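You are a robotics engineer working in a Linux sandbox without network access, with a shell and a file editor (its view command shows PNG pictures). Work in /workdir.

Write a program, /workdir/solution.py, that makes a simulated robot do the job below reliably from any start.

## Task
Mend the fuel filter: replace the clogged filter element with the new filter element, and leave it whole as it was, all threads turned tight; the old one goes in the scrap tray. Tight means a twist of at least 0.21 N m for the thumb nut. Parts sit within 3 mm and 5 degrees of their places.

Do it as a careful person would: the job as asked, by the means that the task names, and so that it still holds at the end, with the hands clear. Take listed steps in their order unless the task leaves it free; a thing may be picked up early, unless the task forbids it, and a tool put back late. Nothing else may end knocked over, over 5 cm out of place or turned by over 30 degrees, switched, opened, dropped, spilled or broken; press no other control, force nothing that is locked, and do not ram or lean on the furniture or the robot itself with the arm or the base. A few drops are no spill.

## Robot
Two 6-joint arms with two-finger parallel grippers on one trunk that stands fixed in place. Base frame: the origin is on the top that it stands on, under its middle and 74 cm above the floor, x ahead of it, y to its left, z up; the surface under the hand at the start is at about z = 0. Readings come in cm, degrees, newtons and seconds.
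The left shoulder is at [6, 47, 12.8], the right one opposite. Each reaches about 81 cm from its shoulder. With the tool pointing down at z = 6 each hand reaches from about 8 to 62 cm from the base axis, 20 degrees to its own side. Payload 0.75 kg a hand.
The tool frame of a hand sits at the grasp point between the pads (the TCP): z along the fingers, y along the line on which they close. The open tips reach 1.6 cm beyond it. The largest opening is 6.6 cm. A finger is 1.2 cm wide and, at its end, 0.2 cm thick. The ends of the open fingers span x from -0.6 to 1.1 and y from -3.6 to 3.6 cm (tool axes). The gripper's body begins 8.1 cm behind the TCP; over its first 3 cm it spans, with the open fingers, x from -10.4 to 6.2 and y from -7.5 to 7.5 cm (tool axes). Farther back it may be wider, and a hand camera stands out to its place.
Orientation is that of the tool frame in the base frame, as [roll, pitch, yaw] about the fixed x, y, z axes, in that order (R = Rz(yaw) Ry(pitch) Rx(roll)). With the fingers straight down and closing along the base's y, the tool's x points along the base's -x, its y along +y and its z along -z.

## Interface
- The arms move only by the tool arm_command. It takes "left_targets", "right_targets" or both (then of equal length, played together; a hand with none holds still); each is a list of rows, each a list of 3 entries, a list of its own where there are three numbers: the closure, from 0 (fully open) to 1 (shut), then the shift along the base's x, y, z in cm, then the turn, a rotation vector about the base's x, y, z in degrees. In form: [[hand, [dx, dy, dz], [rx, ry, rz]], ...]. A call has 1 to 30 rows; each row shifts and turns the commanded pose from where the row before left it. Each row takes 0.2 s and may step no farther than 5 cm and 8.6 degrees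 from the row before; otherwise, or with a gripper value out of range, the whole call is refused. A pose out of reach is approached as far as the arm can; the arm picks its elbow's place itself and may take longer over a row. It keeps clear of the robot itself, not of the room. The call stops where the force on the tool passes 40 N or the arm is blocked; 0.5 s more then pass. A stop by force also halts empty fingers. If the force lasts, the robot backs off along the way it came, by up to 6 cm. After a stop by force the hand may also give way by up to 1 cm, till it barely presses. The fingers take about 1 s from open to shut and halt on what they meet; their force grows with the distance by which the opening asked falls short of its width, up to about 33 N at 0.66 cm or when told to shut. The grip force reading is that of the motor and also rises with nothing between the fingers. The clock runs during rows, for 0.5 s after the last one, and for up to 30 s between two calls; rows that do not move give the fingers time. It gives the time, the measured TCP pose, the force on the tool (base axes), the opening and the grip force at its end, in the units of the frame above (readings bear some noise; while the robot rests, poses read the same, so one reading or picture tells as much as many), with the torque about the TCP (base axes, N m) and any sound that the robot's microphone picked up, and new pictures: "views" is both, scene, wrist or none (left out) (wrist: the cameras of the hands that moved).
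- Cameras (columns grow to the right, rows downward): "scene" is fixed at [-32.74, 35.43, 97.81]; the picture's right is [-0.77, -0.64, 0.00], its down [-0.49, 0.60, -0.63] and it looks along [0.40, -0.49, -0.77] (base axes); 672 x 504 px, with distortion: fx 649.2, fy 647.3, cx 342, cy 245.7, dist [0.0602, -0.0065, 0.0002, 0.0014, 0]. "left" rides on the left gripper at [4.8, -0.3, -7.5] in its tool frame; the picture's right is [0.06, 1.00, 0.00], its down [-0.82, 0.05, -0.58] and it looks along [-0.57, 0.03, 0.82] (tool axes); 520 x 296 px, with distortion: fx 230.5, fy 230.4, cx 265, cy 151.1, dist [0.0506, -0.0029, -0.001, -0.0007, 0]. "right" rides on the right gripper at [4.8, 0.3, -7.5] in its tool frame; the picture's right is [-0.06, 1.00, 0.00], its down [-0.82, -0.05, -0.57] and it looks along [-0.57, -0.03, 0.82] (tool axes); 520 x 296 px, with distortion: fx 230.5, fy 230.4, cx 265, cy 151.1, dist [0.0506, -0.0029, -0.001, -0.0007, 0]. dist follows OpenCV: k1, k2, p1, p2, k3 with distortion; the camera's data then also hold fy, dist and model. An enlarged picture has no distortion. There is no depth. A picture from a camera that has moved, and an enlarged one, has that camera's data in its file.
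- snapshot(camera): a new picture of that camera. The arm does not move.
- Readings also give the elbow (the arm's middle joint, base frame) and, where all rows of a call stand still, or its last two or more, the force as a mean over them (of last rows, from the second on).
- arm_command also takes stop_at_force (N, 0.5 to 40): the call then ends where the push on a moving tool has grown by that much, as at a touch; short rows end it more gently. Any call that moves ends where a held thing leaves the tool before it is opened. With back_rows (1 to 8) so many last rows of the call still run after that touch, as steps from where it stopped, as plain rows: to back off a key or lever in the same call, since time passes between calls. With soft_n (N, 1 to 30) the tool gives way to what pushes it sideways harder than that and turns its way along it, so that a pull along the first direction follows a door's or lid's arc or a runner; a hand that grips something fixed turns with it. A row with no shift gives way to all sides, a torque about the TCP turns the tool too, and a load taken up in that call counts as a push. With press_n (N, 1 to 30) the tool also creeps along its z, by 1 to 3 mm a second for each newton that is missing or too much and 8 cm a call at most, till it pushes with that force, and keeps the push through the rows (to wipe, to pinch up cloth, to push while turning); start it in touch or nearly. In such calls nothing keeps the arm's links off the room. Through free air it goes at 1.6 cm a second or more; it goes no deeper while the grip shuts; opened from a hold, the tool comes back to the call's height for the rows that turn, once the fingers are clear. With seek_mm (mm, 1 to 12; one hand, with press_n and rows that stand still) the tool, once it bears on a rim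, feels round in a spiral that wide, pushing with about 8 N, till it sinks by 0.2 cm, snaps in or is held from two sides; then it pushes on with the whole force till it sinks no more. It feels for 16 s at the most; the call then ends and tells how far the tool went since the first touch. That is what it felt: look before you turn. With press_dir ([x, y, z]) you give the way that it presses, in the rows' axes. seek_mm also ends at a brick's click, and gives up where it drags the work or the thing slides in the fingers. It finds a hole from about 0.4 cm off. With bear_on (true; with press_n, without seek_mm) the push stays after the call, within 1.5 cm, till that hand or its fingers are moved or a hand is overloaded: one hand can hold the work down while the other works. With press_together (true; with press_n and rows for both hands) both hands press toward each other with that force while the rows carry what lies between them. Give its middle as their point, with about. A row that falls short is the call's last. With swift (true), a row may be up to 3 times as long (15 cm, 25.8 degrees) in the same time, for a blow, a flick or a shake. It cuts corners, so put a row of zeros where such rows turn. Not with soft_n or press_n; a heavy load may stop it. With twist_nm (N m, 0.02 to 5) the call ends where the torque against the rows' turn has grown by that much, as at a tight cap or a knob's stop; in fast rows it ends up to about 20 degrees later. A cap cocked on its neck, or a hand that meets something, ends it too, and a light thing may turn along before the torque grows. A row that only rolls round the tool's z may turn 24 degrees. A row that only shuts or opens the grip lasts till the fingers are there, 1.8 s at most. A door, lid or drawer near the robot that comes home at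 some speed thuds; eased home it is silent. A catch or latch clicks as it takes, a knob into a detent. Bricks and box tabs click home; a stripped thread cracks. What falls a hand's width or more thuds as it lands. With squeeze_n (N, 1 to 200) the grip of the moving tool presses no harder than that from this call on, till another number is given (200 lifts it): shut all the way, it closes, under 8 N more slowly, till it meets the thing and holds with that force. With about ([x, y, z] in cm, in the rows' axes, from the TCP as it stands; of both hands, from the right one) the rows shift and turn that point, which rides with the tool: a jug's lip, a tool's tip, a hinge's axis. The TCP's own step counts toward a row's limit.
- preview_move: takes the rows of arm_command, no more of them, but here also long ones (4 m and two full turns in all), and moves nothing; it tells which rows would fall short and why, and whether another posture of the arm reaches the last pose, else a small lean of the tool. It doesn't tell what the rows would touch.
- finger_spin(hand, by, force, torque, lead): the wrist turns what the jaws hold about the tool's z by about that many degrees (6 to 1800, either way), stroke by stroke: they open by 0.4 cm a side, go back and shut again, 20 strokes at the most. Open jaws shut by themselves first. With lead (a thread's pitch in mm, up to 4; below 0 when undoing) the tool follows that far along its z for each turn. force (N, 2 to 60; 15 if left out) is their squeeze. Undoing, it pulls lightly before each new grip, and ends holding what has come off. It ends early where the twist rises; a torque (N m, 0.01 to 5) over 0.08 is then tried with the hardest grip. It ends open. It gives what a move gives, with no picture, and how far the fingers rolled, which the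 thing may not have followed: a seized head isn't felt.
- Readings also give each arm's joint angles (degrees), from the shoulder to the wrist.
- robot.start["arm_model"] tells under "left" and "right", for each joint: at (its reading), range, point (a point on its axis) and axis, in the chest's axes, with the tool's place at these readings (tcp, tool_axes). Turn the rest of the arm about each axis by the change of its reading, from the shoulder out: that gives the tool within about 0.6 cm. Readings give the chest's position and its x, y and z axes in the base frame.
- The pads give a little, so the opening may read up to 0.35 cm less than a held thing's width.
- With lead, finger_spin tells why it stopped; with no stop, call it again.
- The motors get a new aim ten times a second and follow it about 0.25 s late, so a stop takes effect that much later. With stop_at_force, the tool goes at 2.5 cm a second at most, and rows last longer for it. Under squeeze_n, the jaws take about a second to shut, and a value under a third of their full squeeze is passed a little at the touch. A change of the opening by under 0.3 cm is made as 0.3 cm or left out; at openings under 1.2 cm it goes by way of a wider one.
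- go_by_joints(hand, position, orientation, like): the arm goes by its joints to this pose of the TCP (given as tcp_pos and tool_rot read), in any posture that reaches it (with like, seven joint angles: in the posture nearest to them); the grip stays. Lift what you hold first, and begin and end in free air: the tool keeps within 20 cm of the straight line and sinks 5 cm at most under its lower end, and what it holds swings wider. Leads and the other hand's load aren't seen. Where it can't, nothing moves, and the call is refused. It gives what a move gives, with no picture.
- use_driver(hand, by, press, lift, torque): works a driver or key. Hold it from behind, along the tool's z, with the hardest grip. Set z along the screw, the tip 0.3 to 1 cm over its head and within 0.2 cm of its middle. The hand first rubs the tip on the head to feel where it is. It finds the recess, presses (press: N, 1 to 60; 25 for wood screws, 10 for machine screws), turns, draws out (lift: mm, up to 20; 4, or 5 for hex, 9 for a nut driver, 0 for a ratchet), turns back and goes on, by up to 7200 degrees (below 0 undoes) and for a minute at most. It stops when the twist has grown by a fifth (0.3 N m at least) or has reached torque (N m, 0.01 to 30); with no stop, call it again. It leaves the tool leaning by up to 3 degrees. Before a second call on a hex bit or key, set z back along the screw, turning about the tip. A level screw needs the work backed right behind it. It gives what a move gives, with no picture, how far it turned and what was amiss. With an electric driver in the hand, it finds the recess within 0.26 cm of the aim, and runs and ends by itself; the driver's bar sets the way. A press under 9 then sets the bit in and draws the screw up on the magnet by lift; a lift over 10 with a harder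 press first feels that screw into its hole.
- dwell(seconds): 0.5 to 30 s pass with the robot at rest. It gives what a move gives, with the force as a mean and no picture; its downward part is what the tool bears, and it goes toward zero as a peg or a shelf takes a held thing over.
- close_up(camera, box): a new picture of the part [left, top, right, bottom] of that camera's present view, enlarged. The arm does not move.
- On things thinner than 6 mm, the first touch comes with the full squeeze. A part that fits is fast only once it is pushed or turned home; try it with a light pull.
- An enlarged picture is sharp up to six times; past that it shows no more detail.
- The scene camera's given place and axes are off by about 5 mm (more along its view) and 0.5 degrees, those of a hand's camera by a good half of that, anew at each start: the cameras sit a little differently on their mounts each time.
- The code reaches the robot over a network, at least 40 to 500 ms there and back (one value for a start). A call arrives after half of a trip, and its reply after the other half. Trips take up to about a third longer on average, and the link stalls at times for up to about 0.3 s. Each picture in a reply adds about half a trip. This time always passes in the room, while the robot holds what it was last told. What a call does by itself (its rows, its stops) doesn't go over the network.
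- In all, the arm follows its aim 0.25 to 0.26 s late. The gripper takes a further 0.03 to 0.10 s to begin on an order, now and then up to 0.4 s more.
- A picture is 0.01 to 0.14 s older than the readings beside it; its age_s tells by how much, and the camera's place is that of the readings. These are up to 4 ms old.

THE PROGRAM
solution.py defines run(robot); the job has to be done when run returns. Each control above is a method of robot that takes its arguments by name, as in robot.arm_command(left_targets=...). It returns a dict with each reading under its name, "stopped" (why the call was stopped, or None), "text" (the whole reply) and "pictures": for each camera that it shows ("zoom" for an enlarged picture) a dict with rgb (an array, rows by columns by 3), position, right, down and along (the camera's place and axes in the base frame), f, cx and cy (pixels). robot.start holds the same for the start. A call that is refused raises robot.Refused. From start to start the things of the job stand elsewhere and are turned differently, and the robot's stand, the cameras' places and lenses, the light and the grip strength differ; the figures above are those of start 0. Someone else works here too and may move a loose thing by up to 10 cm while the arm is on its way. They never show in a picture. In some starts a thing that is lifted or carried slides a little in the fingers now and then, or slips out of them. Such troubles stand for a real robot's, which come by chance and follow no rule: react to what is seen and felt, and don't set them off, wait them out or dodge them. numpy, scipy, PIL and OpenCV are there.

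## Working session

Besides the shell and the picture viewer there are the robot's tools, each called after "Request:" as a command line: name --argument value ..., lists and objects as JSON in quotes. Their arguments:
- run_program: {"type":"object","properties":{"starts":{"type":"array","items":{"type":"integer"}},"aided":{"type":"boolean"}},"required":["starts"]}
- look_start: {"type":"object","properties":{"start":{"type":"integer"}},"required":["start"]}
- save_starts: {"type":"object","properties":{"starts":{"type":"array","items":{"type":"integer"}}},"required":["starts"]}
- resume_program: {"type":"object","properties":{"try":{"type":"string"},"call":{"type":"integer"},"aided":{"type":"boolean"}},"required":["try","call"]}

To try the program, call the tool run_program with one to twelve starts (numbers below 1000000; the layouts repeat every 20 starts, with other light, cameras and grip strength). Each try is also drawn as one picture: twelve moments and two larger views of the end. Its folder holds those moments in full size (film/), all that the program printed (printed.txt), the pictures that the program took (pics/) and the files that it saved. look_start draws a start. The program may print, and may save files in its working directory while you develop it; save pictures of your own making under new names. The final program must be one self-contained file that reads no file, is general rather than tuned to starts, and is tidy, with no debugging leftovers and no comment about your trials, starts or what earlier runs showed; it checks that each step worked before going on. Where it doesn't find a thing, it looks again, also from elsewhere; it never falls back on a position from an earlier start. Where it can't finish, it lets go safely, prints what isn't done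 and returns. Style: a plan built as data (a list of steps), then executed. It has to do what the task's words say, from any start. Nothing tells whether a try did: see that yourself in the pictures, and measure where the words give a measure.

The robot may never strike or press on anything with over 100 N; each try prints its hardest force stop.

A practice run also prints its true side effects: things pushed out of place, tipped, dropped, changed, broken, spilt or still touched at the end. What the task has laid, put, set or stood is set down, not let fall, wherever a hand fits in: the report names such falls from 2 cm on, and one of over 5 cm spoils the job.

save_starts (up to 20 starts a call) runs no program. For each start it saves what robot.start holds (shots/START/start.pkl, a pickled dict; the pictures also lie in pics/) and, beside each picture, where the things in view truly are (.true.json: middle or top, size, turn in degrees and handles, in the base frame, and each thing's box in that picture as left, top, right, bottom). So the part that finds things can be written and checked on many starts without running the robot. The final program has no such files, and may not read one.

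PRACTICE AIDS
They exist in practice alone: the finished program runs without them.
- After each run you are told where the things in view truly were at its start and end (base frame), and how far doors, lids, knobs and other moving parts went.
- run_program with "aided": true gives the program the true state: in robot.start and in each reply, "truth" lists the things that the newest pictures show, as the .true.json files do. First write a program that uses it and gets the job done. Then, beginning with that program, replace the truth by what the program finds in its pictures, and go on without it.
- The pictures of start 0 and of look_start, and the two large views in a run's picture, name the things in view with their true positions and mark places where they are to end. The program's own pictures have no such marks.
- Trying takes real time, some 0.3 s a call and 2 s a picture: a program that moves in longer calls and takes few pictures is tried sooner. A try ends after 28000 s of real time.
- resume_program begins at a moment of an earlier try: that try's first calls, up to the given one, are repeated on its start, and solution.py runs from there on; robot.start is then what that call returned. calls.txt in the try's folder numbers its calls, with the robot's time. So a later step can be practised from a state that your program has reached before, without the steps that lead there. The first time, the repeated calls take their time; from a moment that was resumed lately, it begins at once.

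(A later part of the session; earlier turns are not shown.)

```bash
cd /workdir && cat src/50_bench.py src/60_hand.py
```

```text
# ---------------------------------------------------------------- the things of the job

ON_FILTER, LOOSE, IN_HAND, LOST = range(4)
STUD_TOP, PLATE_TOP, TRAY_FLOOR, TRAY_TOP = 13.9, 0.62, 0.4, 3.5
TRAY_HALF = np.array([7.3, 6.3])
CRUISE = 10.0  # nothing passes over the table lower than this
BOARD, WALL = 14.0, 39.0  # this far behind the filter, the instruction board or the wall may be met
POLE = 4.5  # the hands keep this far from the axis of the robot's pole
PINCH = 1.2  # where the pads bear, along the tool's z

# hold is the part's pose in the tool frame, and tilt the angle between the hand and the part's axis: None if askew.
Grip = namedtuple("Grip", "hold width tilt opening", defaults=[OPEN_WIDTH])


def grips(height, width, tilts, aside=0.0):
    """The ways to pinch a part at a height. A slanting fingertip is drawn back, so that it reaches no deeper."""
    return [Grip(inv(hand_pose((0, aside, height + 0.38 * np.sin(np.radians(2 * abs(tilt)))), 0, tilt) @
                     shift(z=-PINCH)), width, tilt) for tilt in tilts]


class Part:
    """A loose part. Its pose is that of its foot, which rests at the height seat when on the filter.

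    leans are the angles at which it can rest on the table, and perches the heights at which the filter can catch it.
    makeshifts are grips that serve only to get it out of a tight corner.
    """

    def __init__(self, name, shape, pieces, seat, leans, perches, grips, makeshifts=()):
        self.name, self.shape, self.pieces, self.seat = name, shape, pieces, seat
        self.leans, self.perches, self.grips, self.makeshifts = leans, perches, grips, makeshifts
        self.state, self.pose, self.reversible = ON_FILTER, None, 180 not in leans
        self.play = 1.3 if shape is NUT else 0.5  # how far over its seat it is still on the filter
        self.centre = shift(z=shape.height / 2)
        self.upright = next(grip for grip in grips if grip.tilt == 0)

    def bulk(self, margin=0.0):
        radius, height = self.shape.radius + margin, self.shape.height + margin
        return np.vstack([drum(radius, -margin, height), drum(radius / 2, -margin, height)])

    def middle(self, pose):
        return (pose @ self.centre)[:3, 3]

    def pivot(self, pose):
        """The base's axes at the part's middle, in the part's frame."""
        return inv(pose) @ shift(*self.middle(pose))

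    def alike(self, pose, yaws):
        """Poses in which the part looks the same: end for end, or spun about its axis, to these yaws if it stands."""
        axis = pose[:3, 2]
        if abs(axis[2]) > 0.85:
            ways = [heading(yaw) for yaw in yaws]
        else:
            ways = [side * UP + slope * np.cross(axis, UP) for side in (1, -1) for slope in (0, 0.25, -0.25, 0.5, -0.5)]
        return np.array([frame(np.c_[np.cross(y, z), y, z], self.middle(pose)) @ inv(self.centre)
                         for z in ([axis, -axis] if self.reversible else [axis]) for y in unit(np.cross(z, ways))])

    def postures(self, lean, step):
        """The part at rest at this lean, its middle over the origin, turned round in steps."""
        pose = turn(y=lean) @ inv(self.centre)
        radii, heights = self.shape.corners.T
        pose = shift(z=-apply(pose, np.c_[radii, 0 * radii, heights])[:, 2].min()) @ pose
        return [turn(z=yaw) @ pose for yaw in range(0, 180 if self.reversible else 360, step if lean % 180 else 360)]

    def rests(self, step):
        return [pose for lean in self.leans for pose in self.postures(lean, step)]


def make_parts():
    slants = range(-70, 71, 10)
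    by_wall = [grip for side in (1, -1) for grip in grips(1.2, 0.4, (-160, -150, -140, 140, 150, 160, 180), 3.5 * side)]
    by_rim = grips(1.05, 3.1, range(-170, 181, 10))
    by_faces = [Grip(shift(z=PINCH) @ turn(x=side) @ turn(z=90) @ shift(z=-0.9), 1.75, 90) for side in (90, -90)]
    askew = [Grip(shift(z=PINCH) @ inv(hand_pose((0, 0, 0), yaw, tilt)) @ turn(y=90) @ shift(z=-0.9), 1.75, None)
             for yaw in range(0, 360, 15) for tilt in range(-30, 51, 10)]
    parts = {"nut": Part("thumb nut", NUT, NUT_PIECES, 12.6, (0, 90, 180), (13.2, 10.8), by_rim + by_faces,
                         [grip._replace(opening=4.8) for grip in by_rim + askew]),
             "cover": Part("cover", COVER, COVER_PIECES, 6.8, (0, 90, 139.4, 180), (6.8, 10.3),
                           grips(4.75, 3.1, slants) + by_wall),
             "old": Part("clogged element", OLD_ELEMENT, OLD_PIECES, 1.8, (0, 90), (1.8, 7.45),
                         grips(6.8, 5.3, range(-90, 91, 10))),
             "new": Part("new element", NEW_ELEMENT, NEW_PIECES, 1.8, (0, 90), (1.8, 7.45),
                         grips(6.8, 5.3, range(-90, 91, 10)))}
    parts["new"].state = LOST
    return parts


TRAY_WALL = Part("tray's wall", Lathe((0, TRAY_TOP, None), (0.3, TRAY_TOP, None), (0.3, 0, None)), [], 0, [0], [],
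                 grips(2.7, 0.2, range(-40, 41, 20)))


class Bench:
    """What is known of the table and of the things on it. The scene camera's gaze tells its front from its back."""

    def __init__(self, gaze):
        self.table, self.parts = Table(), make_parts()
        self.rear = -1 if gaze[0] < -0.1 else 1
        self.filter, self.tray, self.tray_home = None, None, None
        self.fixtures = [(0.0, 0.0, POLE, 8.0)]

    def fitted(self, but=None):
        """The filter as it stands: its shapes, each at its height."""
        return [(PLATE, 0), (BOWL, 0)] + [(part.shape, part.seat) for part in self.parts.values()
                                          if part.state == ON_FILTER and part is not but]

    def pieces(self):
        """The coloured pieces of all that is known, a little enlarged."""
        pieces = [(drum(radius + 1, 0, height) + (x, y, 0), BLACK) for x, y, radius, height in self.fixtures]
        pieces += [(apply(self.filter, points), colour) for points, colour in
                   ((block(6.8, 5.3, 0, 0.6), BLACK), (drum(4.1, 0, 7.5), BLACK), (block(7.2, 1.1, 2, 4.5), YELLOW))]
        for part in self.parts.values():
            if part.state in (ON_FILTER, LOOSE):
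                pose = part.pose if part.state == LOOSE else self.filter @ shift(z=part.seat)
                pieces += [(apply(pose, part.bulk(0.5)), colour) for _, colour in part.pieces]
        return pieces

    def behind(self, points):
        """How far points lie behind the filter."""
        return self.rear * (np.asarray(points)[..., 0] - self.filter[0, 3])

    def on_filter(self, place):
        return self.filter is not None and apart(place, self.filter) < 4.5 and place[2, 3] > 1.5

    def in_tray(self, point, margin=0.0):
        return self.tray is not None and (abs(apply(inv(self.tray), point)[:2]) < TRAY_HALF - margin).all()

    def fenced(self, points):
        """Whether the tray's wall stands between some of the points."""
        if self.tray is None:
            return False
        low = apply(inv(self.tray), points[points[:, 2] < TRAY_TOP + 0.3])
        beyond = (abs(low[:, :2]) - TRAY_HALF).max(1)
        return (beyond < 0).any() and (beyond > 0).any()

    def floor(self, point):
        """The height of what lies under a point."""
        on_plate = (abs(apply(inv(self.filter), point)[:2]) < PLATE.HALF).all()
        return PLATE_TOP if on_plate else TRAY_FLOOR if self.in_tray(point) else 0.0

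    def obstacles(self, but=None, with_filter=True):
        """Upright cylinders round all that is known: x, y, radius, height."""
        rows = list(self.fixtures)
        if self.filter is not None and with_filter:
            rows += [(*self.filter[:2, 3], *size) for size in ((3.9, 10.9), (1.7, 14.4))]
            rows += [(*apply(self.filter, (x, 0, 0))[:2], 1.0, 4.5) for x in (-6, -4.5, 4.5, 6)]
        if self.tray is not None:
            wall = np.array([(a, b) for side in (1, -1) for along in np.linspace(-1, 1, 11)
                             for a, b in ((side, along), (along, side))]) * TRAY_HALF
            rows += [(*apply(self.tray, (x, y, 0))[:2], 0.5, TRAY_TOP) for x, y in wall]
        for part in self.parts.values():
            if part.state == LOOSE and part is not but:
                points = apply(part.pose, part.bulk())
                middle = points.mean(0)[:2]
                rows.append((*middle, norm(points[:, :2] - middle, axis=1).max(), points[:, 2].max()))
        return np.array(rows)

    def rise(self, points):
        """How far the points must rise to pass over everything, the board that leans behind the filter too."""
        rows, floors = self.obstacles(), np.full(len(points), CRUISE)
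        if self.filter is not None:
            floors = np.clip(1.6 * (self.behind(points) - 5), CRUISE, 28)
        near = norm(points[:, None, :2] - rows[:, :2], axis=2) < rows[:, 2] + 1.5
        return max(0.0, (np.maximum(np.where(near, rows[:, 3] + 1.5, 0).max(1), floors) - points[:, 2]).max())

    def risk(self, points):
        """How deep the points may be in unknown things, taken to slope up from the bare table's border."""
        return max(0.0, (1.5 * (2 - self.table.room(points)) - points[:, 2]).max())

    def free_spots(self, count=40, spacing=3.0):
        """Places to set a part down at: on bare table and near the filter, the best first."""
        points, rows, spots = self.table.grid[::3, ::3].reshape(-1, 3), self.obstacles(), []
        room = np.minimum(self.table.room(points),
                          (norm(points[:, None, :2] - rows[:, :2], axis=2) - rows[:, 2] - 1).min(1))
        room = np.minimum(room, norm(points[:, :2] - (-6, 0), axis=1) - 11)
        cost = norm(points - self.filter[:3, 3], axis=1) - 4 * np.minimum(room, 7.5)
        for point in points[room > 4.5][np.argsort(cost[room > 4.5])]:
            if len(spots) < count and not self.in_tray(point) and all(norm(point - spot) > spacing for spot in spots):
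                spots.append(point)
        return [shift(*spot) for spot in spots]

    def resting_places(self, part):
        return [spot @ posture for spot in self.free_spots(5, 9) for posture in part.rests(45)]


def clearance(points, cylinders):
    """The least distance of the points from upright cylinders; below 0 inside one."""
    beside = norm(points[:, None, :2] - cylinders[:, :2], axis=2) - cylinders[:, 2]
    return np.maximum(beside, points[:, 2:] - cylinders[:, 3]).min()


def off_pole(points):
    """The level offsets of points from the robot's pole, which leans back from the origin."""
    return np.c_[points[:, 0] - 2.7 + 0.37 * np.maximum(points[:, 2], 7), points[:, 1]]


def trapped(points, shoulder):
    """Whether some of the points are behind the pole, and would meet it in a swing about the shoulder."""
    offsets, spokes = off_pole(points), points[:, :2] - shoulder[:2]
    gaps = norm(spokes - offsets, axis=1) - norm(spokes, axis=1)
    return ((offsets[:, 0] < 0) & (gaps < POLE + 2.5)).any()


def past_pole(points):
    """How far ahead the points must move to keep clear of the pole."""
    x, y = off_pole(points).T
    return max(0.0, np.where(abs(y) < POLE, np.sqrt(np.maximum(POLE ** 2 - y ** 2, 0)) - x, 0).max())


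# ---------------------------------------------------------------- hands

TOUCH = 5.0  # N
EASY, STRETCHED = 2.5, 0.9  # the reach that an arm keeps in hand: as a rule, and over a part as a last resort
Stance = namedtuple("Stance", "effort pose")


def standoff(part, hold):
    """The step back along the tool's z that frees the open fingers from a part."""
    return shift(z=apply(hold, part.bulk())[:, 2].min() - 3.2)


class Hand:
    """An arm with its camera, and what it holds."""

    def __init__(self, link, side, bench):
        self.bench, self.arm = bench, Arm(link, side)
        self.camera = Camera(link, self.arm)
        self.filter = None  # the filter's pose as this hand has measured it
        self.part, self.grip, self.hold = None, None, None
        self.barred = []  # the poses at which, or on the way to which, the arm was stopped
        bench.fixtures.append((*self.arm.shoulder[:2], 8.0, 14.0))

    # ---- moving

    def check(self, through, *goals):
        """Raise if the hand has lost what it held, or was stopped. It backs away from the robot's own body."""
        if self.part and (self.arm.emptied or self.arm.value("width") < self.grip.width - 1):
            raise Trouble(f"the {self.release(LOST).name} slipped out of the fingers")
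        if not through:
            self.barred += [pose for pose in (self.arm.pose(), *goals) if not self.bench.on_filter(pose)]
            if self.arm.hemmed_in:
                self.arm.play([shift(*1.5 * heading(bearing(self.arm.aim[:2, 3]))) @ self.arm.aim @ shift(z=-1.5)])
            raise Trouble(f"the {self.arm.side} arm was stopped")

    def move(self, goal, pace=1.0):
        self.check(self.arm.follow(straight([self.arm.pose(), goal], pace)), goal)

    def settle(self, goal, within=0.05):
        """Creep to a goal close by, in free air."""
        for _ in range(5):
            error = change(goal, self.arm.pose())
            if norm(error[:2]) < within and abs(error[2]) < 3 * within and norm(error[3:]) < 8 * within:
                return
            self.move(goal, 0.5)
            self.arm.learn()

    def bulk(self):
        return np.vstack([HAND, apply(self.hold, self.part.bulk()) if self.part else FINGER])

    def raised(self, pose):
        """The pose, lifted until the hand and its load pass over everything."""
        return shift(z=self.bench.rise(apply(pose, self.bulk()))) @ pose

    def travel(self, goal):
        """Go to a goal by way of a safe height, and round the pole."""
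        start = self.arm.pose()
        first, last = (pose if self.arm.solve(self.raised(pose)) is None else self.raised(pose)
                       for pose in (start, goal))
        way = self.arm.between(first, last)
        for _ in range(2):
            needs = [(past_pole(points), self.bench.rise(points)) for points in (apply(p, self.bulk()) for p in way)]
            way = [self.arm.swung(pose, *need) for pose, need in zip(way, maximum_filter1d(needs, 3, axis=0))]
        self.check(self.arm.follow(straight([start, first], 1.2) + straight([first, *way[1:-1], last], 2.6) +
                                   straight([last, goal], 1.2) + [goal]), goal)
        for allowed in (1.2, 2.5):
            if norm(change(goal, self.arm.pose()) / (1, 1, 1, 2, 2, 2)) < allowed:
                return
            self.check(self.arm.trim())
            if apart(goal, self.arm.pose()) < 4:
                self.move(goal)
        raise Trouble(f"the {self.arm.side} arm did not get to {goal[:3, 3].round(1)}")

    def park(self):
        goal = hand_pose((*(self.arm.shoulder[:2] + (22, 0)), 32), 0)
        if apart(self.arm.pose(), goal) > 6 or self.arm.pose()[2, 3] < 28:
            self.travel(goal)

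    def advance(self, goal, way=-UP, beyond=0.0):
        """Go in small steps along way to goal and on by beyond, until the tool bears on something.

        Returns how far short of the goal it was held up, or None.
< truncated lines 290-333 >
...ls if self.arm.spare(tool) > EASY]
        if not tools:
            return None
        facing, on_filter, options = self.arm.facing(poses[0, :3, 3]), self.bench.on_filter(poses[0]), []
        obstacles, retreat = self.bench.obstacles(part, not on_filter), standoff(part, grip.hold) @ shift(z=-2)
        swept = np.vstack([apply(retreat @ shift(z=z), PALM) for z in (0, 2)])
        for tool in tools:
            tilt, roll, points = 180 - lean(tool), abs(wrap(facing - yaw_of(tool))), apply(tool, bulk)
            gap = min(clearance(points, obstacles), norm(off_pole(points), axis=1).min() - POLE - 0.4,
                      clearance(apply(tool, swept), obstacles) - 1.2)
            if gap > -0.5 and (part is TRAY_WALL or not self.bench.fenced(points)):
                risk = 4 * max(0, 1.5 - gap) + 40 * max(0, -gap) + (0 if on_filter else self.bench.risk(points))
                risk += 20 * trapped(points, self.arm.shoulder)
                options.append(Stance(tilt / 10 + (tilt / 25) ** 2 + roll / 40 + risk, tool))
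        for spare, (effort, tool) in product((EASY, STRETCHED), sorted(options, key=lambda option: option.effort)):
            lift = self.bench.rise(apply(tool, np.vstack([HAND, apply(grip.hold, part.bulk())])))
            if all(self.reaches(pose, spare, bulk) for pose in (tool, shift(z=lift) @ tool, tool @ retreat)):
                return Stance(effort + 12 * (EASY - spare), tool)
        return None

    # ---- looking

    def watch(self, target, *args, **kwargs):
        """Go to a vantage over a point."""
        pose = self.vantage(target, *args, **kwargs)
        if pose is None:
            raise Trouble(f"the {self.arm.side} hand cannot look at {np.round(target)}")
        self.travel(pose)

    def look(self, points=None):
        """A picture, enlarged on the points if any are given, without what the hand holds."""
        view = self.camera.look() if points is None else self.camera.look_at(points)
        if self.part:
            view.blank(apply(self.arm.pose() @ self.hold, self.part.bulk(0.3)))
        return view

    def calibrate(self):
        """Measure the arm's errors and the filter's place, by looking at the filter from several sides."""
        guess, model = self.bench.filter, self.bench.fitted()
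        self.arm.grip(OPEN_WIDTH)
        self.watch((guess @ PIVOT)[:3, 3], 9, 17)
        view = self.look()
        tries = [fit(view, model, guess @ turn(z=yaw), (2, 2, 1, 5, 5, 8), PIVOT, search=5, reach=0.8)
                 for yaw in range(-90, 90, 12)]
        found = max(tries, key=lambda found: found.support * found.count)
        if found.support < 0.45:
            raise Trouble("the filter is not where it seemed to be")
        calibration = Calibration(self.arm, shift(*guess[:3, 3]) @ turn(z=yaw_of(found.pose)))
        calibration.add_filter(view, found)
        for back, above, roll in ((7, 14, 0), (3, 10, 70), (3, 10, -70), (0, 8, 0)):
            self.watch((calibration.filter @ PIVOT)[:3, 3], back, above, roll)
            view = self.look(around(calibration.filter, 6.5, 0, 15))
            found = fit(view, model, calibration.filter, (0.8, 0.8, 0.8, 3, 3, 4), PIVOT, search=1.5, reach=0.5)
            if found.support < 0.45:
                raise Trouble("the filter could not be measured")
            calibration.add_filter(view, found)
            if not roll:
                view = self.camera.look_at(around(self.arm.pose(), 4.5, 0, 1.6), fingers=True)
                found = fit(view, [(finger_edges(self.arm.value("width")), 0)], self.arm.pose(),
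                            (0.3, 0.3, 0.3, 0.4, 0.4, 0.4), shift(), search=0.5, reach=0.3)
                if found.support > 0.4:
                    calibration.add_fingers(view, found)
        self.filter = self.bench.filter = calibration.filter

    def hiders(self, part):
        """The shapes that may hide some of a part, each with its pose."""
        return [(shape, self.filter @ shift(z=z)) for shape, z in self.bench.fitted(but=part)]

    def inspect(self, part, near):
        """Look from three sides for a part near a point, on the filter if the point is. True if it is there."""
        part.state, perched, views = LOST, self.bench.on_filter(shift(*near)), []
        for roll in (80, 0, -80):
            self.watch(near, roll=roll)
            views.append(self.look(apply(shift(*near) @ inv(part.centre), part.bulk(4.5 if perched else 4))))
        if perched:
            spots = [self.filter @ shift(z=z) for z in part.perches]
        else:
            seen = [match for view in views for match in matches(view, part.pieces, part.rests(45),
                                                                 self.bench.pieces(), near[:2] - 3.3, near[:2] + 3.2)]
            middles = [part.middle(match.pose) for match in distinct(seen)[:2]]
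            spots = [shift(*middle[:2], self.bench.floor(middle)) for middle in middles]

        def ranked(guesses):
            found = [judge(views, part, guess, perched, self.hiders(part)) for guess in guesses]
            return sorted(found, key=lambda match: -match.score)

        def best_of(postures):
            rough = ranked(spot @ posture for spot in spots for posture in postures)
            return ranked(match.pose for match in rough[:6])[0] if spots else Match(0, None)

        best = best_of([shift()] if perched else part.rests(20))
        if best.score < 0.6:  # it may lean or hang on something
            propped = best_of([pose for slant in range(15, 181, 15) for pose in part.postures(slant, 30)])
            best = propped if propped.score > max(best.score, 0.4) + 0.15 else best
        if best.score > 0.4:
            off_seat = inv(self.filter @ shift(z=part.seat)) @ best.pose
            on_stud = norm(off_seat[:2, 3]) < 0.7 and -0.5 < off_seat[2, 3] < part.play and lean(off_seat) < 12
            part.state, part.pose = ON_FILTER if on_stud else LOOSE, best.pose
        return best.score > 0.4

    def measure(self, part, doubt):
        """Correct the pose of a part that rests within doubt cm of where it is thought to be. True if it does."""
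        view = self.look(apply(part.pose, part.bulk(doubt + 0.7)))
        tries = [fit(view, [(part.shape, 0)], part.pose, (doubt, doubt, 0.2, 1.5, 1.5, 5), part.pivot(part.pose),
                     search=search, others=self.hiders(part)) for search in (doubt / 3, doubt)]
        found = max(tries, key=lambda found: found.support)
        if found.support > 0.38:
            swung = turn(z=change(part.pose, found.pose)[5])
            part.pose = shift(*part.middle(found.pose)) @ swung @ shift(*-part.middle(part.pose)) @ part.pose
        return found.support > 0.38

    def measure_hold(self):
        """Look how the part sits in the fingers."""
        part, tool = self.part, self.arm.pose()
        view, pads = self.camera.look_at(apply(tool @ self.hold, part.bulk(1.0))), inv(self.hold) @ shift(z=PINCH)
        tries = {swung: fit(view, [(part.shape, 0)], tool @ self.hold @ pads @ turn(y=swung) @ inv(pads),
                            (0.4, 0.1, 0.4, 1.0, 5, 1.0), pads, search=1.0) for swung in (0, -12, 12)}
        found = tries[max(tries, key=lambda swung: tries[swung].support - 0.1 * bool(swung))]
        if found.support > 0.4:
            self.hold = inv(tool) @ found.pose

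    def seated(self, part):
        """Look whether a part sits on the filter as it should."""
        top = shift(z=part.shape.height)
        for roll in (0, 60):
            self.watch((self.filter @ PIVOT)[:3, 3], 5, 11, roll)
            view, rest = self.look(around(self.filter, 6, 0, 15)), self.bench.fitted(but=part)
            whole = fit(view, rest, self.filter, (0.3, 0.3, 0.2, 0.4, 0.4, 1), PIVOT, search=0.5,
                        others=[(part.shape, self.filter @ shift(z=part.seat))]).pose
            seat = whole @ shift(z=part.seat)
            found = fit(view, [(part.shape, 0)], seat, (0.1, 0.1, 0.6, 2, 2, 0.1), top,
                        others=[(shape, whole @ shift(z=z)) for shape, z in rest])
            error = inv(seat @ top) @ found.pose @ top
            if found.support > 0.35 and norm(error[:3, 3]) < 0.3 and lean(error) < 5:
                return True
        return False

    # ---- taking and putting

    def approach(self, part, grip, **choice):
        """Bring the open fingers round a part."""
        self.arm.grip(grip.opening)
        if part.state == ON_FILTER:
            part.pose = self.filter @ shift(z=part.seat)
        stance = self.stance(part, self.alike(part, part.pose, **choice), grip)
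        if stance is None:
            raise Trouble(f"the {self.arm.side} hand cannot get at the {part.name}")
        part.pose, back = stance.pose @ grip.hold, standoff(part, grip.hold)

        def aim(doubt):
            if part.state == LOOSE and not self.measure(part, doubt):
                part.state = LOST
                raise Trouble(f"the {part.name} is not where it was")
            return part.pose @ inv(grip.hold)

        self.travel(stance.pose @ back @ shift(z=-2))
        self.check(self.arm.trim())
        goal = aim(2.5)
        self.move(goal @ back)
        self.settle(goal @ back, 0.1)
        goal = aim(0.8)
        short = self.advance(goal, goal[:3, 2])
        if short is None:
            self.settle(aim(0.6))
        elif short < 0.6:
            self.move(goal @ shift(z=-short - 0.2))
        else:
            tips = apply(self.arm.pose(), [(0, side * (grip.opening / 2 + 0.1), 1.6) for side in (1, -1)])
            self.bench.fixtures += [(x, y, 0.45, z + 0.5) for x, y, z in tips]
            self.move(goal @ back)
            part.state = LOST
            raise Trouble(f"the fingers met something on their way to the {part.name}")

    def shut_on(self, part, grip):
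        if not -0.45 < self.arm.grip(0) - grip.width < (2 if grip.tilt is None else 0.45):
            self.arm.grip(grip.opening)
            part.state = LOST
            raise Trouble(f"the fingers did not close on the {part.name} as they should")

    def lift(self, part, grip):
        """Lift the part that the fingers are shut on."""
        self.part, self.grip, self.hold, part.state = part, grip, grip.hold, IN_HAND
        self.move(self.raised(self.arm.pose()), 0.5)

    def take(self, part, grip):
        self.approach(part, grip)
        self.shut_on(part, grip)
        self.lift(part, grip)

    def offer(self, place, entry, **choice):
        """Bring the held part to entry cm over a place. Returns the tool pose that puts it there."""
        stance = self.stance(self.part, self.alike(self.part, place, **choice), self.grip)
        if stance is None:
            raise Trouble(f"the {self.arm.side} hand cannot bring the {self.part.name} to its place")
        target = stance.pose @ self.grip.hold
        self.travel(shift(z=entry + 1.2) @ target @ inv(self.hold))
        self.check(self.arm.trim())
        self.measure_hold()
        self.settle(shift(z=entry) @ target @ inv(self.hold))
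        return target

    def insert(self, target, entry, depth):
        """Lower the held part along the stud until it bears within depth of its target; try aside where it catches."""
        for aside in [(0, 0)] + [size * heading(angle)[:2] for size in (0.17, 0.32) for angle in range(0, 360, 72)]:
            goal = shift(*aside) @ target @ inv(self.hold)
            self.settle(shift(z=entry) @ goal)
            height = self.advance(goal, beyond=1.5)
            if height is not None and height < depth:
                return
            self.move(shift(z=entry + 0.5) @ goal, 0.5)
            self.measure_hold()
        raise Trouble(f"the {self.part.name} does not go onto the stud")

    def set_down(self, place):
        """Set the held part down at a place."""
        part = self.part
        target = self.offer(place, 4.5 if self.bench.in_tray(place[:3, 3]) else 2.0)
        height = self.advance(target @ inv(self.hold), beyond=1.5)
        if height is not None and height > 0.9:
            self.bench.table.strike_out(place)
            raise Trouble(f"something is in the way where the {part.name} should go")
        self.let_go(LOST if height is None else LOOSE)
        part.pose = shift(*(part.middle(part.pose) - part.middle(target))[:2]) @ target

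    def release(self, state):
        """Open the fingers. Returns the part that they held."""
        part, self.part = self.part, None
        part.state, part.pose = state, self.arm.pose() @ self.hold
        self.arm.grip(OPEN_WIDTH)
        return part

    def let_go(self, state):
        """Stop pushing, open the fingers and draw them back from the part."""
        self.arm.relax()
        self.move(self.arm.pose() @ standoff(self.release(state), self.hold), 0.6)

    def tray_ways(self, goal):
        """The ways to slide the tray to a goal by one of its walls: a stance at each end."""
        walls = [shift(*TRAY_HALF * heading(yaw)[:2]) @ turn(z=yaw + side) @ shift(along)
                 for yaw, side, along in product(range(0, 360, 90), (90, -90), (0, 4, -4))]
        ways = [[self.stance(TRAY_WALL, np.array([place @ wall]), grip) for place in (self.bench.tray, goal)]
                for wall, grip in product(walls, TRAY_WALL.grips)]
        return [way for way in ways if all(way)]

    def slide(self, start, end):
        """Pinch a thin wall at one tool pose, and let go of it at another."""
        back = shift(z=-6)
        self.arm.grip(4.5)
        self.travel(start @ back)
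        if self.advance(start, start[:3, 2]) is None:
            self.arm.grip(0)
            self.move(end, 0.5)
            self.arm.relax()
            self.arm.grip(3.0)
        self.move(self.arm.pose() @ back)
        self.arm.grip(OPEN_WIDTH)


def judge(views, part, guess, perched, hiders):
    """Fit a guess at a part's pose to each view. It scores by the edges in the best two, and by how they agree."""
    freedom, search = ((2, 2, 0.05, 8, 8, 1), 3.5) if perched else ((2, 2, 0.05, 2, 2, 15), 2.0)
    fits = [(fit(view, [(part.shape, 0)], guess, freedom, part.pivot(guess), search, 0.6, hiders), view.eye)
            for view in views]
    fits = sorted(fits, key=lambda pair: -pair[0].support * min(pair[0].count, 30))[:2]
    pose, eyes = fits[0][0].pose, [eye for _, eye in fits]
    across = [np.eye(3) - np.outer(ray, ray) for ray in (unit(part.middle(found.pose) - eye) for found, eye in fits)]
    middle = np.linalg.solve(sum(across) + 1e-3 * np.eye(3),
                             sum(a @ eye for a, eye in zip(across, eyes)) + 1e-3 * part.middle(pose))
    gap, rise = 2 * norm(across[0] @ (middle - eyes[0])), middle[2] - part.middle(guess)[2]
    support = np.mean([found.support for found, _ in fits])
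    score = support / (1 + (gap / 1.2) ** 2 + (rise / (2.5 if perched else 1.2)) ** 2)
    return Match(score, shift(*middle - part.middle(pose) - (not perched) * rise * UP) @ pose)
```

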